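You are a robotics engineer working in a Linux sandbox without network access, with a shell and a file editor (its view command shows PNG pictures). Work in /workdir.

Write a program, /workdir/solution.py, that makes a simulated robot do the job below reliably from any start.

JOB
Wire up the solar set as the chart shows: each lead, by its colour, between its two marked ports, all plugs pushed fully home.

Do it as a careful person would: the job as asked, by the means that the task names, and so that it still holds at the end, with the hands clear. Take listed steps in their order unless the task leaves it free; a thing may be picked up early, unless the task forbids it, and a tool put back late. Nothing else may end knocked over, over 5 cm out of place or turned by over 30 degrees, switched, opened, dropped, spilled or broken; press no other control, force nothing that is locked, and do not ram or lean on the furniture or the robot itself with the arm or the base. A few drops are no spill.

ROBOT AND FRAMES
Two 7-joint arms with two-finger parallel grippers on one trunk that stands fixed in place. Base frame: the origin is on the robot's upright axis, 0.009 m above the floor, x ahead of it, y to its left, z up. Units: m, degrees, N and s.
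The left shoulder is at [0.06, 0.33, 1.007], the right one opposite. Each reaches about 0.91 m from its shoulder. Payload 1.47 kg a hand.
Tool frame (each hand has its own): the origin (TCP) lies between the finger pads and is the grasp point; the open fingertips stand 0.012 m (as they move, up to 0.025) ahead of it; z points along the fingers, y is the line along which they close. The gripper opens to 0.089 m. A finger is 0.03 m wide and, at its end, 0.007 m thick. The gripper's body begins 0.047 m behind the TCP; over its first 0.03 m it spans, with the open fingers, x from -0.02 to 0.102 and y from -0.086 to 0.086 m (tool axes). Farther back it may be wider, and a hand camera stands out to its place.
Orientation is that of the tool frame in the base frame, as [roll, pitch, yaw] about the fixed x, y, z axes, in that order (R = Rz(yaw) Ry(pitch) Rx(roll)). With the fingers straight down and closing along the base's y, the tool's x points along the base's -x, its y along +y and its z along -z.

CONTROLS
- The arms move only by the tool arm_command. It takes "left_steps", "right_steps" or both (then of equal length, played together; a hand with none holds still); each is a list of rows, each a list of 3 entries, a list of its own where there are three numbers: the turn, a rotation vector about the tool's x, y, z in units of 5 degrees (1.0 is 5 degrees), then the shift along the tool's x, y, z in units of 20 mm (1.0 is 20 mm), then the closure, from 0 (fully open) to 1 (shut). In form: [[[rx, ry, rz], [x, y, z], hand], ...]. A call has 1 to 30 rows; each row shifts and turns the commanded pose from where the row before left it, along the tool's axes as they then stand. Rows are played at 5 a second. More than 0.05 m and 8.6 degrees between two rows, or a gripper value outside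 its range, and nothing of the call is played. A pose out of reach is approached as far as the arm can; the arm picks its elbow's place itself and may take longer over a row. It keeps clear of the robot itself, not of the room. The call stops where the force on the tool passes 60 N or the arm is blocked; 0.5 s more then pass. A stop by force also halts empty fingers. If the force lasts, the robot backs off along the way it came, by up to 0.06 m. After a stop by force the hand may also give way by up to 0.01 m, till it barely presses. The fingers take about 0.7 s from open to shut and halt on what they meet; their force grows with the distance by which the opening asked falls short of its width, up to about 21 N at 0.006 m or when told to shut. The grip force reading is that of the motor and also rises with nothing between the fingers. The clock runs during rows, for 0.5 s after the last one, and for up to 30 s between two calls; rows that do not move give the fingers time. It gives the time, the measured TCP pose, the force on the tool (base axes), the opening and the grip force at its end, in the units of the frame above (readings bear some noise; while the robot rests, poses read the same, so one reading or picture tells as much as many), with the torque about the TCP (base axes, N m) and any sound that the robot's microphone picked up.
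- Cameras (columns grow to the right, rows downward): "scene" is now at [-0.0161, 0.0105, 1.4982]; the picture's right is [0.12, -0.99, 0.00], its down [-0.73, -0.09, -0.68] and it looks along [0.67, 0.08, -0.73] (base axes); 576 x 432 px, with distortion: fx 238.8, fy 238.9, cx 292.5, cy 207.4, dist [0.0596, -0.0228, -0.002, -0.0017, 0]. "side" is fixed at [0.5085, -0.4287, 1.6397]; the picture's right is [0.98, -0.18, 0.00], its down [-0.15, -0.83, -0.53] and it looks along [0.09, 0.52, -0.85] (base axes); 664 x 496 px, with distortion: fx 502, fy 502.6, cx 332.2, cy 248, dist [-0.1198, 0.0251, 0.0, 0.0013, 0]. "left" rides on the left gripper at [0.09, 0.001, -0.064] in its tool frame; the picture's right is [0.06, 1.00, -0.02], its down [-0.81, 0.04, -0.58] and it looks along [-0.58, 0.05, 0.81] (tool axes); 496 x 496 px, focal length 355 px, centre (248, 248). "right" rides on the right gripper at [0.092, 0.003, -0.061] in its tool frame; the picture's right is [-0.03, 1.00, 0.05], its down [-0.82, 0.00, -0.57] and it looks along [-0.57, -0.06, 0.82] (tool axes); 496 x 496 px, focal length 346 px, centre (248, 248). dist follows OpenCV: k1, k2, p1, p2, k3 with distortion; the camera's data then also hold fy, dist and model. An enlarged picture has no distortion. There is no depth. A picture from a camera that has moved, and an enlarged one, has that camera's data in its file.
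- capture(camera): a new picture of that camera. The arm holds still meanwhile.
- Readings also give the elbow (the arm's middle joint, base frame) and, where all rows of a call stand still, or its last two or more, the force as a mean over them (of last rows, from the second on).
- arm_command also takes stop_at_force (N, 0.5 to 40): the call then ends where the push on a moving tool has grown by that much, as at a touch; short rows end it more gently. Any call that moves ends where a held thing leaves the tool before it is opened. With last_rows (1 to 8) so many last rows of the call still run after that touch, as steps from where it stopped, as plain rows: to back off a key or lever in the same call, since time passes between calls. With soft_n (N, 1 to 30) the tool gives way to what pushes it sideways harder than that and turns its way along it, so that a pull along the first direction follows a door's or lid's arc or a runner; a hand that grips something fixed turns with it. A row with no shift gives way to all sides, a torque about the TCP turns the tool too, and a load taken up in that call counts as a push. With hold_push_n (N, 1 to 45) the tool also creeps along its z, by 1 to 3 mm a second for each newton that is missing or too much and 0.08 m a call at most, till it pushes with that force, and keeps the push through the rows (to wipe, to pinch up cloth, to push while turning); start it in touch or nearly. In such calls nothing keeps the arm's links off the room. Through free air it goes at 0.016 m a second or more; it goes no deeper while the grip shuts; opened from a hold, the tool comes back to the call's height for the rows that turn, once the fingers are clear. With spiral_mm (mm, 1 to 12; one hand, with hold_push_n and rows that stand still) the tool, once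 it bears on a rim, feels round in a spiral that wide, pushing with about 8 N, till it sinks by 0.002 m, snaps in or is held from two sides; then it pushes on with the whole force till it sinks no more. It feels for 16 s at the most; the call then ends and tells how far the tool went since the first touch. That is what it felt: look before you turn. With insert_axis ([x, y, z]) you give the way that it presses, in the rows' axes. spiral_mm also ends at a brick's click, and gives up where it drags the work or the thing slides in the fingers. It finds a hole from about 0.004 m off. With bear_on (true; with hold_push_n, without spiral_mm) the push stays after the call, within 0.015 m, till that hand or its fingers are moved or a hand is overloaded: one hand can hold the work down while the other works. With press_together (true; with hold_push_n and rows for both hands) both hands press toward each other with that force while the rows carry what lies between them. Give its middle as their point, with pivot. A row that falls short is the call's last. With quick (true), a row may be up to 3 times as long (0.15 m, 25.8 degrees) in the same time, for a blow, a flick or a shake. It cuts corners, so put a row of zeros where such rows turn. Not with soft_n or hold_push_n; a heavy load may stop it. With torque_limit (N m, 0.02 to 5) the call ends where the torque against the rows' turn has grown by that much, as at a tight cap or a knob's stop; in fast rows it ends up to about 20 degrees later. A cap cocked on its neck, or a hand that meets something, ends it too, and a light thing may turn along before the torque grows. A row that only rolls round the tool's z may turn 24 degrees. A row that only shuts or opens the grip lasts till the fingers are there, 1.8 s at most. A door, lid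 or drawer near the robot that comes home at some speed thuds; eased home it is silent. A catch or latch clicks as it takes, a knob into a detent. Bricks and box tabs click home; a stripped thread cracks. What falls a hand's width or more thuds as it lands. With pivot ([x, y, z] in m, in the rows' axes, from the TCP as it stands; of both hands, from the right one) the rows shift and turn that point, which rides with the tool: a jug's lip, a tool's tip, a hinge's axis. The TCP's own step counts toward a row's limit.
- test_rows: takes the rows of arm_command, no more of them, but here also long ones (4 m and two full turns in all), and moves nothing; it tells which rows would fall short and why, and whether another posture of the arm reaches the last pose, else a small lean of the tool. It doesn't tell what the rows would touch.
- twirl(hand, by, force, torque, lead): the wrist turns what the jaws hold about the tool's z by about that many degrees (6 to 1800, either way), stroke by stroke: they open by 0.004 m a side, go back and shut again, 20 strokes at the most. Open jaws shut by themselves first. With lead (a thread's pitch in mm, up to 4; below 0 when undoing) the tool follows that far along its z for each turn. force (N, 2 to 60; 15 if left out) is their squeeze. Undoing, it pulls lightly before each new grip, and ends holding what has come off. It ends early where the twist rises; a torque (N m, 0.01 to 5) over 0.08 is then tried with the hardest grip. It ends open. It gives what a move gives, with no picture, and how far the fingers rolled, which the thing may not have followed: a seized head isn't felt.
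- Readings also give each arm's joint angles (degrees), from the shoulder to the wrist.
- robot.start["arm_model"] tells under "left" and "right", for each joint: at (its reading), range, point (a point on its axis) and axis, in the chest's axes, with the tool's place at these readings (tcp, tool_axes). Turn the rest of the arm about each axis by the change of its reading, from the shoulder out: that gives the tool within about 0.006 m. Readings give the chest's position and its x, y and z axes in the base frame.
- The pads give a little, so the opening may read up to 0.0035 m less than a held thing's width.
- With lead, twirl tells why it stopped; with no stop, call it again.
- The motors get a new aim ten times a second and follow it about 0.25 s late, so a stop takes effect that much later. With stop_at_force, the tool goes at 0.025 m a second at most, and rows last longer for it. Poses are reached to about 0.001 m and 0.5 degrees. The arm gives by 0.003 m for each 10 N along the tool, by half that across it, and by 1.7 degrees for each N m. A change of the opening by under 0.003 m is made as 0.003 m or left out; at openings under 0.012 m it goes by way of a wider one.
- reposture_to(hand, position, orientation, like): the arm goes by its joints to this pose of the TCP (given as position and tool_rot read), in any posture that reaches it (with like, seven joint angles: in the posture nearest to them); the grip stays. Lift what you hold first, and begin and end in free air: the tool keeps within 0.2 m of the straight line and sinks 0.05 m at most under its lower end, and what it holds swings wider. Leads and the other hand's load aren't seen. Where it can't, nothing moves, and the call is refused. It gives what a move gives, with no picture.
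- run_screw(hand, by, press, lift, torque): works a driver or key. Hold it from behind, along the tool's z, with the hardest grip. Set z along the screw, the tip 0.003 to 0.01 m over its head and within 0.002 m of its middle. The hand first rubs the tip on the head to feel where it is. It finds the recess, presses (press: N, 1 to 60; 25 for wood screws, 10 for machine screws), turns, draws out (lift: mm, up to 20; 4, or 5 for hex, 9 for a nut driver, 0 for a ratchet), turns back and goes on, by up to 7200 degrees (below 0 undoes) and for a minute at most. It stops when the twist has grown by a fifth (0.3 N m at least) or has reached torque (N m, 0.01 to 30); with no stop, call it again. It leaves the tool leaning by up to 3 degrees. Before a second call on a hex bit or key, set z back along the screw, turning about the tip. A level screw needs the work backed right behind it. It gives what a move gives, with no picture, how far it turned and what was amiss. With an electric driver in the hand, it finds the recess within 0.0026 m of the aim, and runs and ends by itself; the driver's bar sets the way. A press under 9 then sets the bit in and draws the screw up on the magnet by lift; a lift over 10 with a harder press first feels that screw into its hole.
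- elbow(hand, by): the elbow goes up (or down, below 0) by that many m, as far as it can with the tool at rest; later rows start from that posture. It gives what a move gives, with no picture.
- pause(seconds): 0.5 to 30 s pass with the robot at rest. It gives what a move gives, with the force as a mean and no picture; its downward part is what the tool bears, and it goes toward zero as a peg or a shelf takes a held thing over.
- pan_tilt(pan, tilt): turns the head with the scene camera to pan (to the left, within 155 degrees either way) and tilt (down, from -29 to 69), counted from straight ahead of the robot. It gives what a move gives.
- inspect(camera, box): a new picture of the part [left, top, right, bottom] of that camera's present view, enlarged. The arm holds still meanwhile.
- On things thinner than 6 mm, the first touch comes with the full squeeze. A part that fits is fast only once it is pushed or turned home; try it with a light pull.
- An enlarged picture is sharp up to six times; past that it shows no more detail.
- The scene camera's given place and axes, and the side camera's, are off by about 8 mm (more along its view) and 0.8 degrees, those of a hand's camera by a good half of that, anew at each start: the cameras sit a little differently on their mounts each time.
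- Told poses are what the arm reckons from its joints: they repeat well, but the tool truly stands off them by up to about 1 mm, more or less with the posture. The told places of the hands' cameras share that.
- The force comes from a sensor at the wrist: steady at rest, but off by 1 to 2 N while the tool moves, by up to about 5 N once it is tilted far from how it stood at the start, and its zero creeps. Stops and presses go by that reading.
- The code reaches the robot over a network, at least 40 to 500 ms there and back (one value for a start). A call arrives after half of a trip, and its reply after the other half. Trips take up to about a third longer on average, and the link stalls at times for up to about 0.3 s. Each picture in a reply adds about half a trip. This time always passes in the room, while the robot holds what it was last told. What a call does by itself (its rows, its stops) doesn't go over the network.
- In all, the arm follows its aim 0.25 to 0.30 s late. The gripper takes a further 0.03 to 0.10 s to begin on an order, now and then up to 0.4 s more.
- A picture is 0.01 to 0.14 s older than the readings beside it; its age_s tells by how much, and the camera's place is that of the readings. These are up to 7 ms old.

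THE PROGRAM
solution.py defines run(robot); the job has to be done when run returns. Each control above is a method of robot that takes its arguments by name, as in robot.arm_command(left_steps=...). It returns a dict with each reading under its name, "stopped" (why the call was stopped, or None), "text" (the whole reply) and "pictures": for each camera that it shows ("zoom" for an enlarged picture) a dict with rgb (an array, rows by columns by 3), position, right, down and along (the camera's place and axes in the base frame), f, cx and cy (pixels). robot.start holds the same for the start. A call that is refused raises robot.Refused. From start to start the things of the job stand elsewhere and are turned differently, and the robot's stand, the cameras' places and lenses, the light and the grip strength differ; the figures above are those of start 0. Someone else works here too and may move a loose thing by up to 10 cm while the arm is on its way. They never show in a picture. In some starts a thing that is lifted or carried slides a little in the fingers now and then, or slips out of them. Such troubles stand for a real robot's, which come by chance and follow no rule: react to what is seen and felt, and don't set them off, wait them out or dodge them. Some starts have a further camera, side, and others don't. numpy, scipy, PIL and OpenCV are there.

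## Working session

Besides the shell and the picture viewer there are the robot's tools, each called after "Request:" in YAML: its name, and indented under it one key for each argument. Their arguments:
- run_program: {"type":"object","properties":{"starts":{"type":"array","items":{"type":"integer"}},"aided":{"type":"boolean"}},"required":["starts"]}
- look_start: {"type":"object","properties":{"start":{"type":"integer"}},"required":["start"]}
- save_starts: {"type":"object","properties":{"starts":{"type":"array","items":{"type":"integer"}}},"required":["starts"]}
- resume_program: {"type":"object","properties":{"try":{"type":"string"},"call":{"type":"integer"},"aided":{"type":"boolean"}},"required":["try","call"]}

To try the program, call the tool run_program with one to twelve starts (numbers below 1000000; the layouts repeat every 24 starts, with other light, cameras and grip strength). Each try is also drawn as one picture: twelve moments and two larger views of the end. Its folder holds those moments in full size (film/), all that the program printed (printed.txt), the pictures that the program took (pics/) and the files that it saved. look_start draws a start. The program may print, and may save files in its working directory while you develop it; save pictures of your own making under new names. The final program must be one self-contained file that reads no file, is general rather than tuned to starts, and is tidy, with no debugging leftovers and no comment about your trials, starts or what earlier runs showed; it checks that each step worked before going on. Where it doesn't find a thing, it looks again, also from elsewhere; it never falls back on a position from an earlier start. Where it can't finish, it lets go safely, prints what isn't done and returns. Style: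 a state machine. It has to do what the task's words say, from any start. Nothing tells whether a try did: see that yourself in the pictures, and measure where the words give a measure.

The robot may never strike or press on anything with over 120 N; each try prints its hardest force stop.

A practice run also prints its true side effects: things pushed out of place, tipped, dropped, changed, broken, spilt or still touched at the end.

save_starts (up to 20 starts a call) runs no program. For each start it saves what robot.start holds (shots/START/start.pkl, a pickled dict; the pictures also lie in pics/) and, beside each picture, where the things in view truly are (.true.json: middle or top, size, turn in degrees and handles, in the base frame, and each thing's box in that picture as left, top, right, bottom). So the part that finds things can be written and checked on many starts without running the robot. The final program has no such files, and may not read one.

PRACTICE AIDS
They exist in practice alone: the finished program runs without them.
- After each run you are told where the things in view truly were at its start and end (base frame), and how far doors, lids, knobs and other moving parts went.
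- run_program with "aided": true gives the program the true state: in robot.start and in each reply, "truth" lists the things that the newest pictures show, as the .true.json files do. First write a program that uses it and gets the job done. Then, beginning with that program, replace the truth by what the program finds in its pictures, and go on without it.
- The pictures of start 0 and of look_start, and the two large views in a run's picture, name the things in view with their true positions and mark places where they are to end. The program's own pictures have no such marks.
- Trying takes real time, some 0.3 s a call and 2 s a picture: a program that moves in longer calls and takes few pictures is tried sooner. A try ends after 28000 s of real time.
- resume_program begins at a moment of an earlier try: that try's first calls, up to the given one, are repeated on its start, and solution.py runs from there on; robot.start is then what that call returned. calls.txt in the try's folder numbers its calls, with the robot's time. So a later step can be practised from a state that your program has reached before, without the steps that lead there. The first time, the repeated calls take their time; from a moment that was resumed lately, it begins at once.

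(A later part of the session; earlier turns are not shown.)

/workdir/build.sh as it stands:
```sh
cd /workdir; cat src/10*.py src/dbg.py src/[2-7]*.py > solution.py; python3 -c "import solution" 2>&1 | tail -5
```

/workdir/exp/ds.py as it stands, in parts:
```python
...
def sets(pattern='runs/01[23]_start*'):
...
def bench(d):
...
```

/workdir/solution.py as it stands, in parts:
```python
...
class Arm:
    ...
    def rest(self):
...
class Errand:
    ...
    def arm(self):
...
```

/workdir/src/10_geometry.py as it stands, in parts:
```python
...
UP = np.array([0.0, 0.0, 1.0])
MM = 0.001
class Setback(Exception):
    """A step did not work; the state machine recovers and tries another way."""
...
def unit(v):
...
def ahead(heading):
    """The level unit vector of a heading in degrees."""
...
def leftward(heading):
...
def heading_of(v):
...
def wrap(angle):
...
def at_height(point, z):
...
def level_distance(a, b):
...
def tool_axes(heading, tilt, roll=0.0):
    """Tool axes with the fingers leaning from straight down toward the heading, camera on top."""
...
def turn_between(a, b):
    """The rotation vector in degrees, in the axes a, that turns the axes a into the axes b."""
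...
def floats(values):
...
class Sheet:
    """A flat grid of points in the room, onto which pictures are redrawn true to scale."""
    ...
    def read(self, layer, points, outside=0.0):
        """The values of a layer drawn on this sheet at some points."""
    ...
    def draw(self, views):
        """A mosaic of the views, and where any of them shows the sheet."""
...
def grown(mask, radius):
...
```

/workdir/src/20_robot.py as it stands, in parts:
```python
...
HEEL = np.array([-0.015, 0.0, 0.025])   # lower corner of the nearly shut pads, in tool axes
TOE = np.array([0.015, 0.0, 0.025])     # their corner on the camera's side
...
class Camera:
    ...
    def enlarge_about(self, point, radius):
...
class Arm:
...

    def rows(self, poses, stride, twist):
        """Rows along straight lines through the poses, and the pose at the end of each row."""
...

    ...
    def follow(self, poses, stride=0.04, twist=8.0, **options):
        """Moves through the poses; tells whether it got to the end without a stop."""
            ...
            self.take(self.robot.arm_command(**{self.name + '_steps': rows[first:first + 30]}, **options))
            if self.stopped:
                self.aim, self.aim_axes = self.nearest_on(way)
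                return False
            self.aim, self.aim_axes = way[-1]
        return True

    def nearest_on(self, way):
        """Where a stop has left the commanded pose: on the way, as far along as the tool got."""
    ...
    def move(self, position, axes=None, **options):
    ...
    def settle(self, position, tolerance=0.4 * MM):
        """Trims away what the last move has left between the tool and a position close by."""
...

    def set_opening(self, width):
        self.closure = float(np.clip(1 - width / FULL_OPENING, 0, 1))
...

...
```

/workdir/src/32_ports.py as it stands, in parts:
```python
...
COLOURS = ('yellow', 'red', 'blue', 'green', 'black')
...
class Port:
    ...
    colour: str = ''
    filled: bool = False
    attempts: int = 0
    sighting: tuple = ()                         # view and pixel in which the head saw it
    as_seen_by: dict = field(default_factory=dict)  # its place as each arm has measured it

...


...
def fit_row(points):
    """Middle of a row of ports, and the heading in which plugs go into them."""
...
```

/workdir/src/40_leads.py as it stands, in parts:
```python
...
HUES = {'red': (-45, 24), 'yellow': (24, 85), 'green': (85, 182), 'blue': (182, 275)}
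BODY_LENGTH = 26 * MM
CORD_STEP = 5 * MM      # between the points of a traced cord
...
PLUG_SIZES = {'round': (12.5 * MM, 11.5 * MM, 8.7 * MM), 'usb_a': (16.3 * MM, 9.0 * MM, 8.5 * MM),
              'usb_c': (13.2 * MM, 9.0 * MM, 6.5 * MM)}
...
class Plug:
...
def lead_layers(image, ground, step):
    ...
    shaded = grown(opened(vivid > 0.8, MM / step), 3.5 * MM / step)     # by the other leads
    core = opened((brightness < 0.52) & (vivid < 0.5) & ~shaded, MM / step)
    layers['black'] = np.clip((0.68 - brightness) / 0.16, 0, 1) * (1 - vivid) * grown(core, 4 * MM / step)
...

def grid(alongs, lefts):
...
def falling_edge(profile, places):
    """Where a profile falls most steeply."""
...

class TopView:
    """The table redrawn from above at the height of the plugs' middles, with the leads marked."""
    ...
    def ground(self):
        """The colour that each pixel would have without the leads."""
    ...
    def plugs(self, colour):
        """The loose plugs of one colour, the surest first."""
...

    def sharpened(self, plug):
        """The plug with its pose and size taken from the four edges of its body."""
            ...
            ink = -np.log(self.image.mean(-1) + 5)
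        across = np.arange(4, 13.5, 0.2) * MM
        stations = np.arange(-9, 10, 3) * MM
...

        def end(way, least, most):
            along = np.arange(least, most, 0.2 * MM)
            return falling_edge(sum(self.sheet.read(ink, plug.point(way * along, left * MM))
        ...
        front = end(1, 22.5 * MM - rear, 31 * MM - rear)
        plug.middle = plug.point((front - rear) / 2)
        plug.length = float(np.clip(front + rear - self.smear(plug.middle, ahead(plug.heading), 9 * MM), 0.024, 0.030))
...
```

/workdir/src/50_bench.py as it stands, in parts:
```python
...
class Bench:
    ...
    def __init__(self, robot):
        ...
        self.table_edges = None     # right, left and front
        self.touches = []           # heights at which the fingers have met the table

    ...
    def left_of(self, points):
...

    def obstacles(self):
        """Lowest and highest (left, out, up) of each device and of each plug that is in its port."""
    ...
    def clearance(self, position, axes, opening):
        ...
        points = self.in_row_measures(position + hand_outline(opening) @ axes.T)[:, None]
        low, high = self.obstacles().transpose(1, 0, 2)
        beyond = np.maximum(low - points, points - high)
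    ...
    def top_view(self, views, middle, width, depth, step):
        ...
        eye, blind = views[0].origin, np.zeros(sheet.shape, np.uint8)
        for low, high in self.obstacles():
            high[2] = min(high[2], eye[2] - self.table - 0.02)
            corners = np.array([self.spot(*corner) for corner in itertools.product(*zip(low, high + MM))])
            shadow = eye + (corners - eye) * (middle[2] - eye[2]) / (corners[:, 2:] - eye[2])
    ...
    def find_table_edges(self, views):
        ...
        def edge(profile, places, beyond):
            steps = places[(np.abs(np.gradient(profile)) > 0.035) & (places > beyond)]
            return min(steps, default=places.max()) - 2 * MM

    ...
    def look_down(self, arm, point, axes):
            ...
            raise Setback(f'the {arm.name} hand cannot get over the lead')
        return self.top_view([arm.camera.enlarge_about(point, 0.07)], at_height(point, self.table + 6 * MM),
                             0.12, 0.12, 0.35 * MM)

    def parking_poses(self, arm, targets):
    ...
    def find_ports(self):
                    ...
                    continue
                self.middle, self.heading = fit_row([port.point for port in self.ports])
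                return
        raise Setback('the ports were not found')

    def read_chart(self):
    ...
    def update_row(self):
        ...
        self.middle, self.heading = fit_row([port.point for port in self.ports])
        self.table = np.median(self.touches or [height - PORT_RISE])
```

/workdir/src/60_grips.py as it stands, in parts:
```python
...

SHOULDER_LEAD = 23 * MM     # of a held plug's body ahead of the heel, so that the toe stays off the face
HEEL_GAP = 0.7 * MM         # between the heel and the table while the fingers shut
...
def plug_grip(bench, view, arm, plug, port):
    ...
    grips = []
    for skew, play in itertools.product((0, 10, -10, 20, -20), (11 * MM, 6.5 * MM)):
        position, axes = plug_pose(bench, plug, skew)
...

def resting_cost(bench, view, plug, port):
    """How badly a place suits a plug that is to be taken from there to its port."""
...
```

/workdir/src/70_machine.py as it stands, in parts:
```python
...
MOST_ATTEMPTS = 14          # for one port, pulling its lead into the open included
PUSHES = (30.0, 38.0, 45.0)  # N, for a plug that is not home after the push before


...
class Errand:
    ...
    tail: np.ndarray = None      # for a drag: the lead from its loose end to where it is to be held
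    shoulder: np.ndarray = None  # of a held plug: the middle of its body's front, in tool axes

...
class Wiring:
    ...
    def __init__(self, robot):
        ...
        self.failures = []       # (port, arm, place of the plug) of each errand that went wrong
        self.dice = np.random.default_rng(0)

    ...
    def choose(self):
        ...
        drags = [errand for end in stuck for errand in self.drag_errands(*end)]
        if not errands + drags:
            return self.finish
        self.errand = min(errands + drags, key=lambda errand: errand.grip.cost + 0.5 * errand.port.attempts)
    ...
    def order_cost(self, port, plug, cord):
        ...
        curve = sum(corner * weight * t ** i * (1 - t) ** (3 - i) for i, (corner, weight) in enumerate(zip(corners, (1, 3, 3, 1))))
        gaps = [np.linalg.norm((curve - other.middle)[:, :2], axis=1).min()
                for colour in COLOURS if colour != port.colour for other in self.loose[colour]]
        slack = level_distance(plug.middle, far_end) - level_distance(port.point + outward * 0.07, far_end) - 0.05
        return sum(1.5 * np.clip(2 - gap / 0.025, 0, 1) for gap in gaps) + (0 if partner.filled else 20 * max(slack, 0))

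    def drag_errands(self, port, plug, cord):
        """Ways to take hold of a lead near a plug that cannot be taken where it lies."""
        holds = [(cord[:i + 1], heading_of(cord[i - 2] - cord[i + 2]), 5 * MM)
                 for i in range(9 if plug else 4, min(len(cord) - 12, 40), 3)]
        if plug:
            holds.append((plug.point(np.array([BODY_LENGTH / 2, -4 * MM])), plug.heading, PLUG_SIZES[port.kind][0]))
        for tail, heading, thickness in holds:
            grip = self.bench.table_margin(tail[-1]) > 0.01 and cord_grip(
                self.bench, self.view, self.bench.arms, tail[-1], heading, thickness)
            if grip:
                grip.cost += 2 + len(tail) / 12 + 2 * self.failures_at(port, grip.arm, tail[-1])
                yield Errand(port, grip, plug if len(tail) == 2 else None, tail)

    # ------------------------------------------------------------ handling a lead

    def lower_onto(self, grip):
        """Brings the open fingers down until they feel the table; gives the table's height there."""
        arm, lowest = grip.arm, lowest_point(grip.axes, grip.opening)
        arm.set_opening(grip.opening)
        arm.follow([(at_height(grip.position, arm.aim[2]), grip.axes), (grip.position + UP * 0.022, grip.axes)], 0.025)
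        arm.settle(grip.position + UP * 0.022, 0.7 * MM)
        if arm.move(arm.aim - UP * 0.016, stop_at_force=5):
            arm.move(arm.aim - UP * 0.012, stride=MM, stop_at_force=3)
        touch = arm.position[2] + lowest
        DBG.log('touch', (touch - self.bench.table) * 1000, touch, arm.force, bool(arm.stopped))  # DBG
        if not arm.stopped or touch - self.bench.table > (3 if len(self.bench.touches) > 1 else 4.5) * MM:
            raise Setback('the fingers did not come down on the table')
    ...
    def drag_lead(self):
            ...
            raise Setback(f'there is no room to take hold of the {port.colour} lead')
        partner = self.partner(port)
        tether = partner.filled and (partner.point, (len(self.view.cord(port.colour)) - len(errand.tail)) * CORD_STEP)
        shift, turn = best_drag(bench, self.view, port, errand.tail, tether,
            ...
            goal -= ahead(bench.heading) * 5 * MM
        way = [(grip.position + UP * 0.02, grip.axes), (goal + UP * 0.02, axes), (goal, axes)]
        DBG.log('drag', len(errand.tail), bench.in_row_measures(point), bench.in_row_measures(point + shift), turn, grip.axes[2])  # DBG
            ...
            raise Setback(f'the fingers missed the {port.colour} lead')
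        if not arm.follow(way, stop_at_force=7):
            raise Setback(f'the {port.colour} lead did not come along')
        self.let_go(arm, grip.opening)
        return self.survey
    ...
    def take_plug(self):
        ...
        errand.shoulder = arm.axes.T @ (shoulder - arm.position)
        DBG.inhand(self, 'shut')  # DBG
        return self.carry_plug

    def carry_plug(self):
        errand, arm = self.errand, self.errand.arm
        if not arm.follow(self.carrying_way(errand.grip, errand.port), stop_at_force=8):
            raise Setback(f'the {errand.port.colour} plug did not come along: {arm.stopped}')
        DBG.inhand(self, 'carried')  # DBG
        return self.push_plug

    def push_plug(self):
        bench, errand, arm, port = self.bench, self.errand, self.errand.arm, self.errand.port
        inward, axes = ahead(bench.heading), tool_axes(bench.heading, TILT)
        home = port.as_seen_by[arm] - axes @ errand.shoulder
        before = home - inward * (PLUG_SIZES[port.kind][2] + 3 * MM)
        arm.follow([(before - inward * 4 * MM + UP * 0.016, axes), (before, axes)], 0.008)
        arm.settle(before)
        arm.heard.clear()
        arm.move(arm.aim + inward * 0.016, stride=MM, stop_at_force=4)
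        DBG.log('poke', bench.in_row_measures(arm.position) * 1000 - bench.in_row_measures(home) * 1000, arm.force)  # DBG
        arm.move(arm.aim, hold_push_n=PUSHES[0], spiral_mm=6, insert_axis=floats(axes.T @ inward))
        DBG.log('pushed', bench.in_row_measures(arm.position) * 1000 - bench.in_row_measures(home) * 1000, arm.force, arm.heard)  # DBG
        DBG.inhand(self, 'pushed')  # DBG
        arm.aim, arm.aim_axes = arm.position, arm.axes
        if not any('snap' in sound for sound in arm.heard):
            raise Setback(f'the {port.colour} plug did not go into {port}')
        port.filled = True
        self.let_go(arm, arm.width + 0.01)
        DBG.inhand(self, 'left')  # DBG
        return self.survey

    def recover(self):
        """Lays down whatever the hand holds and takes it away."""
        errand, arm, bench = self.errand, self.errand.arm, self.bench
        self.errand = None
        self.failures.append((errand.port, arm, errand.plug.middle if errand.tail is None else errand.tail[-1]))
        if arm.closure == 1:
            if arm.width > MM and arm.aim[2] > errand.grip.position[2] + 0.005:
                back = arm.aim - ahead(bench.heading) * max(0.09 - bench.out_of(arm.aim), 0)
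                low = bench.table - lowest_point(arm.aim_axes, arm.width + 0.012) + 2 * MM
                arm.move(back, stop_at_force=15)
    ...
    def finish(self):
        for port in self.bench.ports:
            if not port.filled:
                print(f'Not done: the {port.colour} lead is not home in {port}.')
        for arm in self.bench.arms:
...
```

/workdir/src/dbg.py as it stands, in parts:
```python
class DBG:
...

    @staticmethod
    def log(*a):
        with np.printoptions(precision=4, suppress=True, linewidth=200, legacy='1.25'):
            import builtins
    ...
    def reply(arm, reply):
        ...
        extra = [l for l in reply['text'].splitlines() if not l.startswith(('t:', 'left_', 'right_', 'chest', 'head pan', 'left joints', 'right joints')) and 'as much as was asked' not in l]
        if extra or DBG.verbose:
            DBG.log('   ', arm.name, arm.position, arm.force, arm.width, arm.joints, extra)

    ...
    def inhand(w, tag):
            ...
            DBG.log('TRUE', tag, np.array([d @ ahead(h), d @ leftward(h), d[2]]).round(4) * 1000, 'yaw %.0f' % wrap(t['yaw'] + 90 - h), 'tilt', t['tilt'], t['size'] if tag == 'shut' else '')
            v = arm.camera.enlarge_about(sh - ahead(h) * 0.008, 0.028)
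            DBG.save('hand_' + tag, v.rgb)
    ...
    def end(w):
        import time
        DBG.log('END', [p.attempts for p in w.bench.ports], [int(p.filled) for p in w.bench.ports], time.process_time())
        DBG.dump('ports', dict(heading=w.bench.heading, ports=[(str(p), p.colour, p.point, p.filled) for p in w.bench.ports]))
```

View /workdir/v/a1.png

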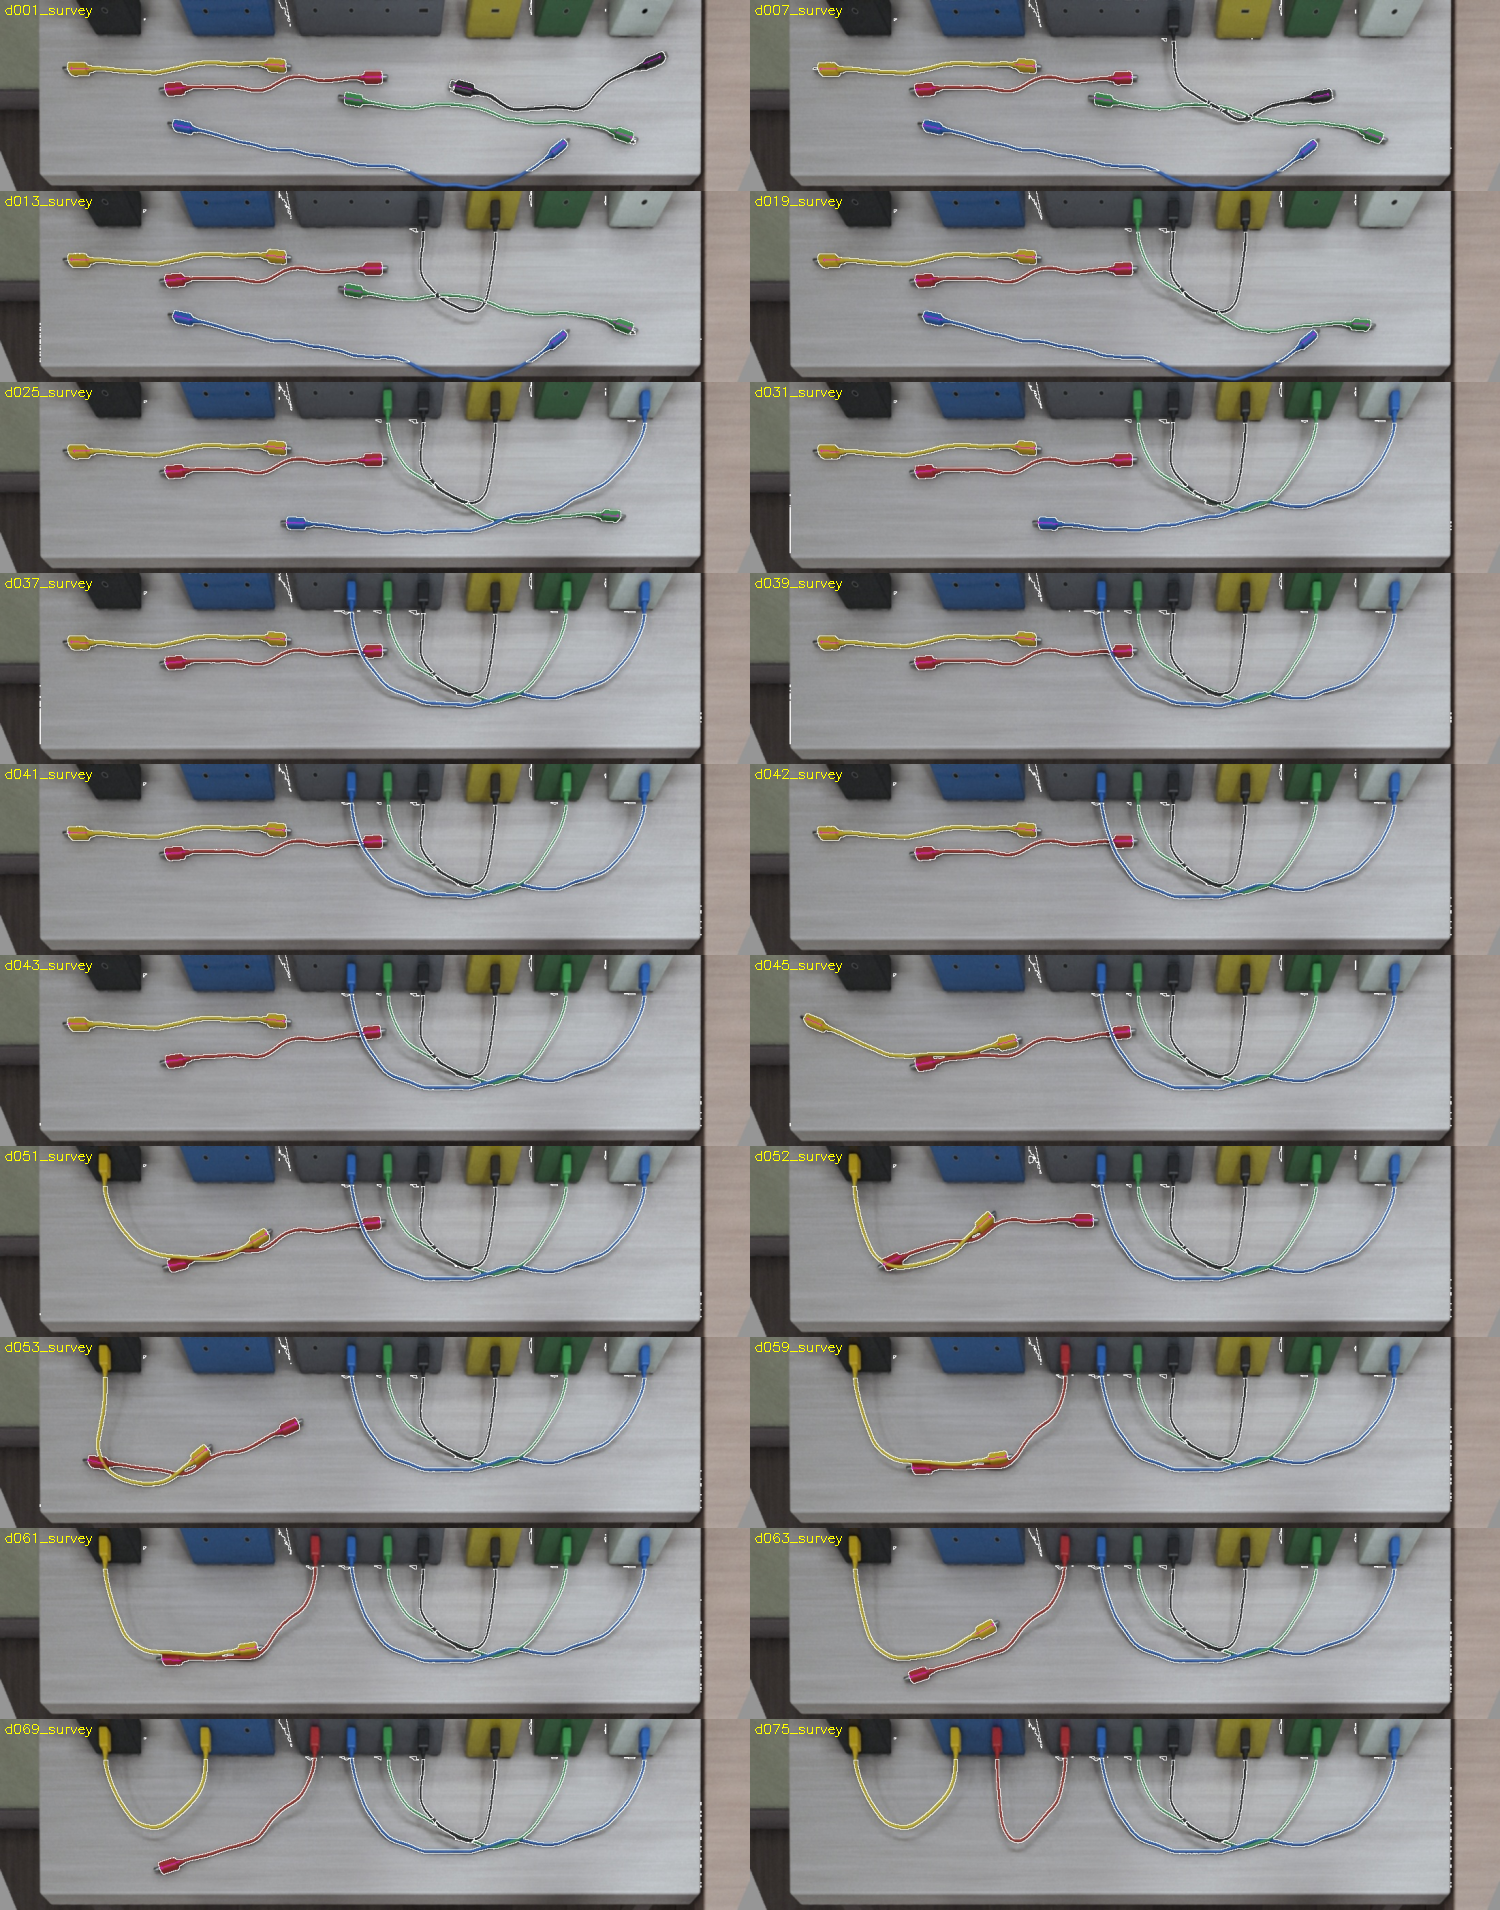

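```bash
cd /workdir
cp solution.py v/sol_014.py; grep -m1 "first touch" runs/014_start6/log.txt | cut -c130-600; grep -e SETBACK -e drag -e touch -e "stuck \[(" runs/014_start6/log.txt | grep -v "first touch" | sed -n '12,48p' | sed -E 's/\[[-0-9., ]{40,}\]//' | cut -c1-170; grep -B1 "did not come along" runs/014_start6/log.txt | cut -c100-400
```

```text
 went since the first touch: [0.0086, 0.0011, 0.0014]', 'heard: snap', 'stopped in row 1 (right hand): it sank and bears again, or is held from two sides; the commanded pose is now the measured one']
[482] touch 0.8 0.743 [-2.3  0.4  0.1] True
[520] choose [('yellow', 'OUT', 'l', 2.6), ('red', 'BATTERY', 'l', 2.8)] stuck [('yellow', 'SOLAR', True), ('red', 'CHARGE', True)]
[530] SETBACK there is no room beside the yellow plug
[536] choose [('red', 'BATTERY', 'l', 2.8)] stuck [('yellow', 'SOLAR', True), ('yellow', 'OUT', True), ('red', 'CHARGE', True)]
[556] SETBACK there is no room beside the red plug
[562] choose [] stuck [('yellow', 'SOLAR', True), ('yellow', 'OUT', True), ('red', 'CHARGE', True), ('red', 'BATTERY', True)]
[562] >> drag_lead ('HOUSE BATTERY CHARGE', 'left')
[571] drag 13 [0.0472 0.0632 0.006 ] [0.1072 0.077  0.006 ] 0.0 [ 0.342   0.     -0.9397]
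[581] touch 10.3617 0.7526 [-0.4 -0.1  1.8] True
[581] SETBACK the fingers did not come down on the table
[586] choose [] stuck [('yellow', 'SOLAR', True), ('yellow', 'OUT', True), ('red', 'CHARGE', True), ('red', 'BATTERY', True)]
[586] >> drag_lead ('CHARGE CONTROLLER BATTERY', 'left')
[596] drag 10 [0.2615 0.0779 0.006 ] [0.2615 0.0992 0.006 ] 0.0 [ 0.342  -0.     -0.9397]
[604] touch 0.8617 0.7431 [ 0.7 -0.2 -0.1] True
[606] drag width 0.0027
[618] choose [('red', 'BATTERY', 'l', 2.8), ('red', 'BATTERY', 'r', 5.5)] stuck [('yellow', 'SOLAR', True), ('yellow', 'OUT', True), ('red', 'CHARGE', True)]
[618] >> drag_lead ('CHARGE CONTROLLER SOLAR', 'left')
[627] drag 2 [0.1481 0.0458 0.006 ] [0.1781 0.06   0.006 ] 35.0 [ 0.3304  0.2588 -0.9077]
[638] touch 0.0502 0.7423 [-1.2  0.3  0.2] True
[643] drag width 0.0132
[647] SETBACK the yellow lead did not come along
[656] choose [('yellow', 'OUT', 'l', 1.7)] stuck [('yellow', 'SOLAR', True), ('red', 'CHARGE', True), ('red', 'BATTERY', True)]
[676] touch 0.8 0.743 [-1.9  0.1  0. ] True
[716] choose [] stuck [('yellow', 'SOLAR', True), ('red', 'CHARGE', True), ('red', 'BATTERY', True)]
[716] >> drag_lead ('CHARGE CONTROLLER SOLAR', 'left')
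[726] drag 13 [0.21   0.1069 0.006 ] [0.27   0.0808 0.006 ] 0.0 [ 0.342   0.     -0.9397]
[738] touch 0.9617 0.7432 [ 0.5 -0.3  0.5] True
[740] drag width 0.0032
[753] choose [('red', 'CHARGE', 'l', 3.8)] stuck [('yellow', 'SOLAR', True), ('red', 'BATTERY', True)]
[753] >> drag_lead ('CHARGE CONTROLLER BATTERY', 'left')
[762] drag 13 [0.301  0.1011 0.006 ] [0.361  0.1398 0.006 ] -35.0 [ 0.342   0.     -0.9397]
[772] touch 0.8617 0.7431 [0.3 0.  0.7] True
[774] drag width 0.0027
[788] choose [('red', 'CHARGE', 'l', 1.5)] stuck [('yellow', 'SOLAR', True), ('red', 'BATTERY', True)]
[814] touch 0.7 0.7429 [ 0.6 -0.4  0.1] True
[850] choose [] stuck [('yellow', 'SOLAR', True), ('red', 'BATTERY', True)]
[850] >> drag_lead ('CHARGE CONTROLLER BATTERY', 'left')
```

```bash
cd /workdir && r=runs/014_start6; python3 mont.py v/a1.png 6 250 $r/d038*.jpg $r/d040*.jpg $r/d060*.jpg $r/d003*.jpg $r/d004*.jpg $r/d005*.jpg $r/d006*.jpg $r/d011*.jpg $r/d012*.jpg $r/d022*.jpg $r/d023*.jpg $r/d024*.jpg
```

```text
(no output)
```

View /workdir/v/a1.png

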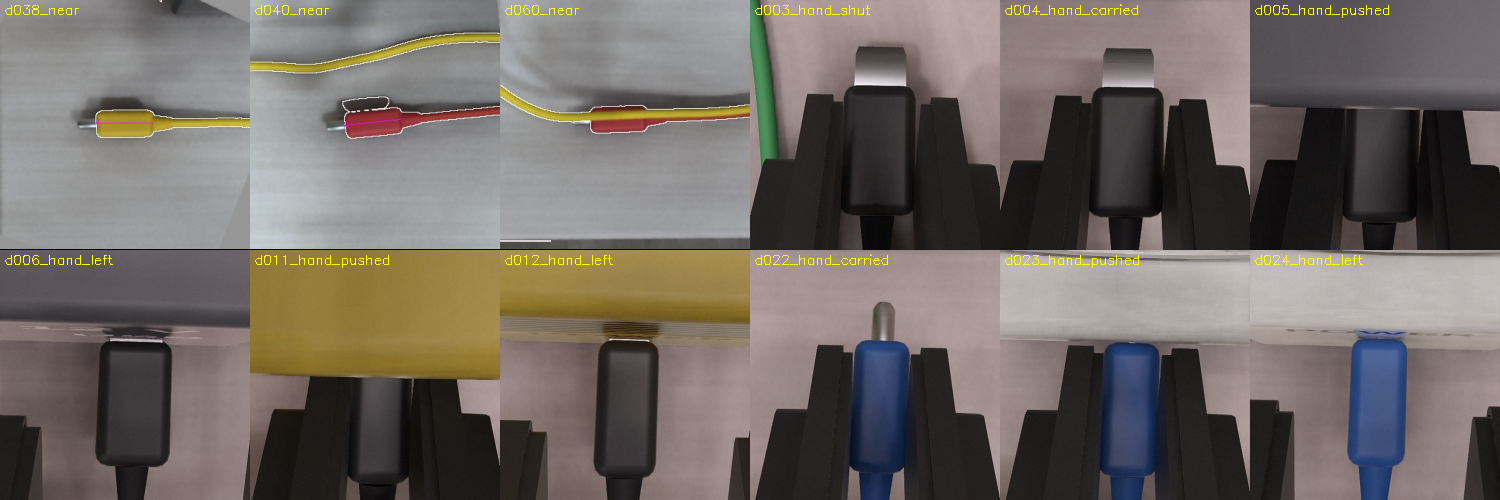

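```bash
cd /workdir && grep -B1 "did not come along" runs/014_start6/log.txt | cut -c1-300; cat > exp/dark.py <<'EOF'
import sys; sys.path.insert(0,'/workdir/exp')
from ds import *
for d in sets():
    b=bench(d); b.table_edges=[-0.476,0.49,0.198]; A=[];B=[]
    for t,v in d['near']:
        c=np.array(t['centre']); tv=b.top_view([v],c,0.12,0.12,0.35*MM)
        br=cv2.GaussianBlur(((tv.image+2)/(tv.ground()+2)).max(-1),(0,0),1.5); h=t['yaw']+90
        if 'black' in t['name']:
            A.append(np.median([tv.sheet.read(br,c-ahead(h)*s*MM+np.outer(np.arange(-5,6)*MM,leftward(h))).min() for s in range(26,36)]))
        else:
            viv=grown(tv.layers[t['name'].split()[0]]>0.8,8)
            near=np.linalg.norm(tv.sheet.points-c,axis=-1)<0.018
            B.append(np.percentile(br[near&~viv&tv.visible],3))
    print(d['name'],np.round(A,2),np.round(sorted(B)[:3],2))
EOF
python3 exp/dark.py 2>&1 | tail -12
```

```text
[643] drag width 0.0132
[647] SETBACK the yellow lead did not come along
start0 [0.35 0.37] [0.73 0.74 0.75]
start5 [0.25 0.26] [0.65 0.71 0.73]
start1 [0.34 0.37] [0.57 0.57 0.66]
start13 [0.32 0.37] [0.63 0.69 0.79]
start18 [0.32] [0.69 0.73 0.77]
start2 [0.33 0.28] [0.63 0.66 0.71]
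start3 [0.3  0.29] [0.57 0.68 0.76]
start4 [0.36 0.39] [0.72 0.75 0.79]
start6 [0.27 0.31] [0.74 0.75 0.77]
start7 [0.33 0.34] [0.44 0.73 0.77]
start8 [0.37 0.36] [0.69 0.77 0.78]
```

```bash
cd /workdir && cat > ed.py <<'EOF'
class F:
    def __init__(s,n):
        import glob; s.p=glob.glob('/workdir/src/%s*.py'%n)[0]; s.s=open(s.p).read()
    def __enter__(s): return s
    def __exit__(s,*a):
        if a[0] is None: open(s.p,'w').write(s.s)
    def r(s,a,b):
        assert s.s.count(a)==1,(s.s.count(a),a[:70]); s.s=s.s.replace(a,b)
    def span(s,a,b,new):
        i=s.s.index(a); j=s.s.index(b,i) if b else len(s.s); s.s=s.s[:i]+new+s.s[j:]
EOF
python3 - <<'EOF' 2>&1 | tail -5
from ed import F
with F('40') as f:
    f.r("(brightness < 0.52) &","(brightness < 0.4 + 0.12 * step / MM) &")
    f.span("    def sharpened(self","        across = np.arange",'''    def ink(self, colour):
        return -np.log(self.image.mean(-1) + 5) if colour == 'black' else self.layers[colour]

    def body_end(self, plug, way, least, most):
        """How far ahead of (way 1) or behind (way -1) the plug's middle its body ends."""
        along, ink = np.arange(least, most, 0.2 * MM), self.ink(plug.colour)
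        return falling_edge(sum(self.sheet.read(ink, plug.point(way * along, left * MM))
                                for left in (-4.8, -4, 4, 4.8)), along)

    def covers(self, colour, point, heading):
        """The share of a small patch about a point that shows this colour."""
        patch = point + grid(range(-6, 7, 2), range(-4, 5, 2)) @ [ahead(heading), leftward(heading)]
        return float(self.sheet.read(self.layers[colour], patch).mean())

    def sharpened(self, plug):
        """The plug with its pose and size taken from the four edges of its body."""
        ink = self.ink(plug.colour)
''')
    f.span("\n        def end(way","        plug.middle = plug.point((front","""        rear = self.body_end(plug, -1, 9 * MM, (21 if plug.colour == 'black' else 17.5) * MM)
        front = self.body_end(plug, 1, 22.5 * MM - rear, 31 * MM - rear)
""")
    f.r('''class TopView:''','''def shoulder_shift(view, colour, shoulder, heading):
    """By how much the body of a plug between the fingers ends ahead of where it is thought to."""
    sheet = Sheet(shoulder + UP * 2 * MM, ahead(heading), leftward(heading), 24 * MM, 6 * MM, 0.15 * MM)
    strip = ndimage.gaussian_filter1d(sheet.draw([view])[0].mean(0), 2, axis=0) + 5
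    if colour == 'black':
        profile = -np.log(strip.mean(-1))
    else:
        tint = np.log(strip) - np.log(strip).mean(-1, keepdims=True)
        profile = tint @ np.cos(np.radians(np.mean(HUES[colour]) - np.array([0, 120, 240])))
    return falling_edge(profile, (sheet.points[0] - shoulder) @ ahead(heading))


class TopView:''')
with F('32') as f:
    f.r("    attempts: int = 0\n","    attempts: int = 0\n    plug_length: float = 0.0                     # of the body of the plug that is in it\n")
with F('20') as f:
    f.r('''            if self.stopped:
                self.aim, self.aim_axes = self.nearest_on(way)
''','''            if self.stopped:
                if options.get('stop_at_force', 99) > 5 and 'hold_push_n' not in options: DBG.log('STOP', self.position, self.force, self.stopped)  # DBG
                yielding = 'hold_push_n' in options
                self.aim, self.aim_axes = (self.position, self.axes) if yielding else self.nearest_on(way)
''')
    f.r('''    def set_opening(self''','''    def push(self, direction, force, search):
        """Presses in a direction until the tool sinks no more, feeling that many mm around for a hole."""
        self.move(self.aim, hold_push_n=force, spiral_mm=search, insert_axis=floats(self.aim_axes.T @ direction))
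        self.aim, self.aim_axes = self.position, self.axes

    def set_opening(self''')
    f.r('''                yielding = 'hold_push_n' in options
                self.aim, self.aim_axes = (self.position, self.axes) if yielding else self.nearest_on(way)
''','''                self.aim, self.aim_axes = self.nearest_on(way)
''')
with F('50') as f:
    f.r("    def obstacles(self):","    def boxes(self):")
    f.r("low, high = self.obstacles().transpose(1, 0, 2)","low, high = self.obstacles.transpose(1, 0, 2)")
    f.r('''        for low, high in self.obstacles():
            high[2] = min(high[2], eye[2] - self.table - 0.02)
''','''        for low, high in self.obstacles[self.obstacles[:, 1, 2] > middle[2] - self.table + 0.02]:
            high[2] = min(high[2], eye[2] - self.table - 0.02)
''')
    f.r("        self.table = np.median(self.touches or [height - PORT_RISE])\n","        self.table = np.median(self.touches or [height - PORT_RISE])\n        self.obstacles = self.boxes()\n")
    f.r("        self.touches = []  ","        self.obstacles = None\n        self.touches = []  ")
    f.r('''                self.middle, self.heading = fit_row([port.point for port in self.ports])
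                return
''','''                self.middle, self.heading = fit_row([port.point for port in self.ports])
                self.obstacles = self.boxes()
                return
''')
    f.r('''        return self.top_view([arm.camera.enlarge_about(point, 0.07)], at_height(point, self.table + 6 * MM),
                             0.12, 0.12, 0.35 * MM)
''','''        return self.top_view([arm.camera.enlarge_about(point, 0.07)], point + UP * MM, 0.12, 0.12, 0.35 * MM)
''')
    f.r("return min(steps, default=places.max()) - 2 * MM","return min(steps, default=places.max()) - 4 * MM")
with F('60') as f:
    f.r("(0, 10, -10, 20, -20), (11","(0, 10, -10, 20, -20, 30, -30), (11")
    f.span("def resting_cost",None,'''def hindrance(line, plugs):
    """How much a cord along this line is in the way of the fingers that are to take these plugs."""
    cost = 0.0
    for plug in plugs:
        gaps = np.linalg.norm((line[:, None] - plug.point(np.array([0.005, -0.015, -0.04])))[..., :2], axis=-1).min(0)
        cost += np.max(np.clip(2 - gaps / 0.017, 0, 1) * (1, 1, 0.5))
    return float(cost)


def resting_cost(bench, view, plug, port):
    """How badly a place suits a plug that is to be taken from there to its port."""
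    pose, socket = plug_pose(bench, plug), socket_pose(bench, port)
    comfort = max(min(arm.kinematics.comfort(*pose), arm.kinematics.comfort(*socket) * 10) for arm in bench.arms)
    around = plug.middle + grid(range(-28, 25, 4), range(-24, 25, 3)) @ [ahead(plug.heading), leftward(plug.heading)]
    crowd = 0.0
    for colour in set(COLOURS) - {plug.colour}:
        hanging = any(other.filled and other.colour == colour for other in bench.ports)
        for rise in (0, 0.015, 0.03) if hanging else (0,):
            seen_at = around + (around - view.eye) * rise / (view.eye[2] - bench.table)
            crowd += view.sheet.read(view.layers[colour], seen_at).mean() * (0.5 if hanging else 1)
    return (max(0.018 - bench.clearance(*pose, 0.025), 0) * 150 + max(0.04 - comfort, 0) * 100
            + max(0.045 - bench.table_margin(plug.middle), 0) * 150 + crowd * 30)


def best_drag(bench, view, port, tail, rest, tether, others, chance):
    """Cost, shift and turn for the hand that holds the last point of a lead's tail, to bring its plug into the open.

    `rest` is the lead beyond the hold, `tether` the place where that is fast, if it is."""
    hold = tail[-1]
    links = tail[np.unique(np.linspace(0, len(tail) - 1, max(len(tail) // 6, 2)).astype(int))]
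    to_port = wrap(bench.heading - heading_of(links[0] - links[1]))
    following = np.clip(1 - np.arange(len(rest)) * CORD_STEP / 0.25, 0, 1)[:, None]
    hindrance_now = hindrance(np.vstack([tail, rest]), others)
    best = (np.inf, np.zeros(3), 0.0)
    for left, out in itertools.product(np.arange(-0.12, 0.121, 0.03), np.arange(0.055, 0.176, 0.02)):
        goal = at_height(bench.spot(bench.left_of(hold) + left, out), hold[2])
        shift = goal - hold
        if bench.table_margin(goal) < 0.015 or np.linalg.norm(shift) < 0.02:
            continue
        if tether is not None and level_distance(goal, tether) > max(0.85 * len(rest) * CORD_STEP,
                                                                     level_distance(hold, tether)):
            continue
        limp = trailed(links, shift)
        shoved = max(shift @ unit(rest[min(8, len(rest) - 1)] - tail[0]), 0)
        base = (np.linalg.norm(shift) * 6 + shoved * 8 + chance()
                + 1.5 * (hindrance(np.vstack([limp, rest + following * shift]), others) - hindrance_now))
        for turn in (0.0, float(np.clip(to_port, -35, 35))):
            stiff = goal + Rotation.from_euler('z', turn, degrees=True).apply(links - hold)
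            cost = base + abs(turn) / 200
            for line in (stiff, limp if len(tail) > 12 else links + shift):
                plug = Plug(port.colour, line[0] + unit(line[1] - line[0]) * BODY_LENGTH / 2,
                            heading_of(line[0] - line[1]), 1.0, PLUG_SIZES[port.kind][0])
                cost += resting_cost(bench, view, plug, port) / 2 + level_distance(plug.middle, port.point)
            best = min(best, (cost, shift, turn), key=lambda option: option[0])
    return best
''')
with F('70') as f:
    f.r("PUSHES = (30.0, 38.0, 45.0)  # N, for a plug that is not home after the push before\n","PUSH, HARD_PUSH = 28.0, 44.0    # N\n")
    f.r("    shoulder: np.ndarray = None","    drag: tuple = None           # and the shift and turn that it is to get\n    shoulder: np.ndarray = None")
    f.span("        gaps = [np.linalg.norm((curve","    # ------------------------------------------------------------ handling",'''        slack = level_distance(plug.middle, far_end) - level_distance(port.point + outward * 0.07, far_end) - 0.05
        return 3.5 * hindrance(curve, self.other_plugs(port)) + (0 if partner.filled else 20 * max(slack, 0))

    def other_plugs(self, port):
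        return [plug for colour in COLOURS if colour != port.colour for plug in self.loose[colour]]

    def drag_errands(self, port, plug, cord):
        """Ways to take hold of a lead near a plug that cannot be taken where it lies, and to move it."""
        holds = [(cord[:i + 1], heading_of(cord[i - 2] - cord[i + 2]), 5 * MM)
                 for i in range(9 if plug else 4, min(len(cord) - 8, 40), 2)]
        if plug and len(cord) > 8:
            holds.append((plug.point(np.array([BODY_LENGTH / 2, -4 * MM])), plug.heading, PLUG_SIZES[port.kind][0]))
        errands, partner = [], self.partner(port)
        for tail, heading, thickness in holds:
            grip = self.bench.table_margin(tail[-1]) > 0.01 and cord_grip(
                self.bench, self.view, self.bench.arms, tail[-1], heading, thickness)
            if grip:
                grip.cost += 1.2 + len(tail) / 12 + 2 * self.failures_at(port, grip.arm, tail[-1])
                errands.append(Errand(port, grip, plug if len(tail) == 2 else None, tail))
        for errand in sorted(errands, key=lambda errand: errand.grip.cost)[:2]:
            cost, *errand.drag = best_drag(
                self.bench, self.view, port, errand.tail, cord[len(errand.tail) + 1:],
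                partner.point if partner.filled else None, self.other_plugs(port),
                lambda: self.dice.random() * 0.15 * port.attempts)
            errand.grip.cost += cost
            if cost < np.inf:
                yield errand

''')
    f.span("        partner = self.partner(port)\n        tether","        way = [(grip.position + UP * 0.02",'''        shift, turn = errand.drag
        swing = Rotation.from_euler('z', turn, degrees=True).as_matrix()
        goal, axes = point + shift + swing @ (grip.position - point) + UP * 3 * MM, swing @ grip.axes
        while bench.clearance(goal, axes, grip.opening) < 8 * MM:
            goal -= ahead(bench.heading) * 5 * MM
''')
    f.r('''        if not arm.follow(way, stop_at_force=7):
            raise Setback(f'the {port.colour} lead did not come along')
''','''        if not arm.follow(way[:-1], stop_at_force=7):
            raise Setback(f'the {port.colour} lead did not come along')
        arm.follow(way[-1:], stop_at_force=4)
''')
    f.span("        DBG.inhand(self, 'shut')","    def recover",'''        DBG.inhand(self, 'shut')  # DBG
        self.check_hold()
        return self.carry_plug

    def check_hold(self):
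        """Looks how far the plug sticks out of the fingers; it has to stand clear of their toes."""
        errand, arm = self.errand, self.errand.arm
        heading, shoulder = heading_of(arm.axes[:, 2]), arm.position + arm.axes @ errand.shoulder
        shift = shoulder_shift(arm.camera.enlarge_about(shoulder, 0.025), errand.port.colour, shoulder, heading)
        errand.shoulder = errand.shoulder + arm.axes.T @ ahead(heading) * shift
        lead = (arm.axes @ (errand.shoulder - HEEL)) @ ahead(heading)
        DBG.log('hold', shift * 1000, lead * 1000, arm.width)  # DBG
        if abs(arm.width / PLUG_SIZES[errand.port.kind][0] - 1) > 0.15 or not -4 * MM < lead - SHOULDER_LEAD < 5 * MM:
            raise Setback(f'the {errand.port.colour} plug does not sit well in the fingers')

    def carry_plug(self):
        errand, arm = self.errand, self.errand.arm
        if not arm.follow(self.carrying_way(errand.grip, errand.port), stop_at_force=8):
            raise Setback(f'the {errand.port.colour} plug did not come along')
        DBG.inhand(self, 'carried')  # DBG
        self.check_hold()
        return self.push_plug

    def push_plug(self):
        bench, errand, arm, port = self.bench, self.errand, self.errand.arm, self.errand.port
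        inward, axes, tip = ahead(bench.heading), tool_axes(bench.heading, TILT), PLUG_SIZES[port.kind][2]
        before = port.as_seen_by[arm] - axes @ errand.shoulder - inward * (tip + 3 * MM)
        arm.move(before - inward * 4 * MM + UP * 0.016, axes, stride=0.008)
        arm.heard.clear()
        for rise in (0, 5 * MM, -5 * MM):
            arm.move(before + UP * rise, axes, stride=0.005)
            arm.settle(before + UP * rise)
            arm.move(arm.aim + inward * 0.016, stride=MM, stop_at_force=4)
            DBG.log('poke', (port.as_seen_by[arm] - arm.position - arm.axes @ errand.shoulder) @ inward * 1000)  # DBG
            arm.push(inward, PUSH, 6)
            gap = (port.as_seen_by[arm] - arm.position - arm.axes @ errand.shoulder) @ inward
            DBG.log('pushed', gap * 1000, turn_between(axes, arm.axes).round(1), arm.heard)  # DBG
            if arm.heard_snap() or gap < tip - 4 * MM:
                port.plug_length = errand.plug.length
                self.let_go(arm, arm.width + 0.01)
                DBG.inhand(self, 'left')  # DBG
                return self.check_plug
            arm.move(arm.aim - inward * 6 * MM, stride=2 * MM)
        raise Setback(f'the {port.colour} plug did not go into {port}')

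    def check_plug(self):
        self.make_fast(self.errand.arm, self.errand.port, self.errand.arm.heard_snap())
        if not self.errand.port.filled:
            raise Setback(f'the {self.errand.port.colour} plug did not stay in {self.errand.port}')
        return self.survey

    def plug_gap(self, arm, port):
        """How far the plug in a port stands off its face, seen from above; None if none is in it."""
        bench, point = self.bench, port.as_seen_by.get(arm, port.point)
        plug = Plug(port.colour, point - ahead(bench.heading) * port.plug_length, bench.heading, 1.0, 0.0)
        view = bench.look_down(arm, plug.middle, tool_axes(bench.heading, TILT))
        DBG.near(self, view, [])  # DBG
        if view.covers(port.colour, plug.point(8 * MM), bench.heading) < 0.5:
            return None
        return view.body_end(plug, -1, -3 * MM, 8 * MM)

    def make_fast(self, arm, port, snapped):
        """Sees to it that the plug in a port is fully home, pressing it from behind if need be."""
        for presses in range(4):
            gap = self.plug_gap(arm, port)
            DBG.log('gap', port, gap and gap * 1000, snapped)  # DBG
            port.filled = gap is not None
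            port.home = port.filled and gap < 2 * MM and (snapped or presses > 0)
            self.bench.update_row()
            if port.home or not port.filled or presses == 3:
                break
            self.press_from_behind(arm, port, gap)

    def press_from_behind(self, arm, port, gap):
        """Shuts the toes of the fingers on the plug's boot and pushes its body with them."""
        inward, axes = ahead(self.bench.heading), tool_axes(self.bench.heading, TILT)
        toe = port.as_seen_by.get(arm, port.point) - inward * (port.plug_length + gap + 2.5 * MM)
        position = toe - axes @ TOE
        arm.set_opening(0.02)
        arm.follow([(at_height(position, arm.aim[2]), axes), (position + UP * 0.035, axes)], 0.02)
        if arm.move(position, stop_at_force=5):
            arm.settle(position)
            arm.set_opening(0)
            DBG.log('boot', arm.width, arm.force)  # DBG
            arm.move(arm.aim + inward * 0.012, stride=MM, stop_at_force=5)
            arm.push(inward, HARD_PUSH, 1)
            DBG.log('pressed', (arm.position + arm.axes @ TOE - toe) * 1000, turn_between(axes, arm.axes).round(1), arm.heard)  # DBG
        self.let_go(arm, 0.02)

    def check_all(self):
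        """Looks at every plug once more, since pulling on the other leads may have drawn it out."""
        bench = self.bench
        self.final_checks += 1
        plugged = [port for port in bench.ports if port.filled]
        for port in sorted(plugged, key=lambda port: bench.left_of(port.point)):
            arm = max(port.as_seen_by, key=lambda arm: arm.kinematics.comfort(*socket_pose(bench, port)))
            try:
                self.make_fast(arm, port, port.home)
            except Setback as setback:
                DBG.log('SETBACK', setback)  # DBG
                print('Setback:', setback)
        return self.finish if all(port.filled for port in plugged) or self.final_checks > 3 else self.survey

''')
    f.r('''        if not errands + drags:
            return self.finish''','''        if not errands + drags:
            return self.check_all''')
    f.r("        self.dice =","        self.final_checks = 0\n        self.dice =")
    f.r("            if not port.filled:\n                print(f'Not done","            if not port.home:\n                print(f'Not done")
with F('32') as f:
    f.r("    filled: bool = False\n","    filled: bool = False                         # a plug is in it\n    home: bool = False                           # and has been seen to be fully in\n")
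with F('20') as f:
    f.r("    def rows(self, poses","    def heard_snap(self):\n        return any('snap' in sound or 'click' in sound for sound in self.heard)\n\n    def rows(self, poses")
with F('60') as f: f.r("SHOULDER_LEAD = 23 * MM  ","SHOULDER_LEAD = 24.5 * MM")
with F('dbg') as f:
    f.span("            v = arm.camera.enlarge_about(sh","\n    @staticmethod\n    def end","")
    f.r("        if extra or DBG.verbose:\n            DBG.log('   ', arm.name, arm.position, arm.force, arm.width, arm.joints, extra)","        extra = [l for l in extra if 'first touch' not in l and 'sank and bears' not in l and l != 'heard: snap']\n        if extra or DBG.verbose:\n            DBG.log('MSG', arm.name, extra, arm.position, arm.force, arm.width, arm.joints)")
    f.r("int(p.filled) for p in w.bench.ports], time","int(p.home) for p in w.bench.ports], time")
EOF
sh build.sh; cat > rep.sh <<'EOF'
# usage: sh rep.sh 015  -> compact report
for r in /workdir/runs/$1_start*; do echo "== $(basename $r) $(grep END $r/log.txt | tr -d ',' ) drags $(grep -c '>> drag' $r/log.txt) presses $(grep -c pressed $r/log.txt)"; grep -e SETBACK -e STOP -e MSG $r/log.txt | cut -c1-${2:-130} | head -${3:-12}; done
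EOF
```

```text
(no output)
```

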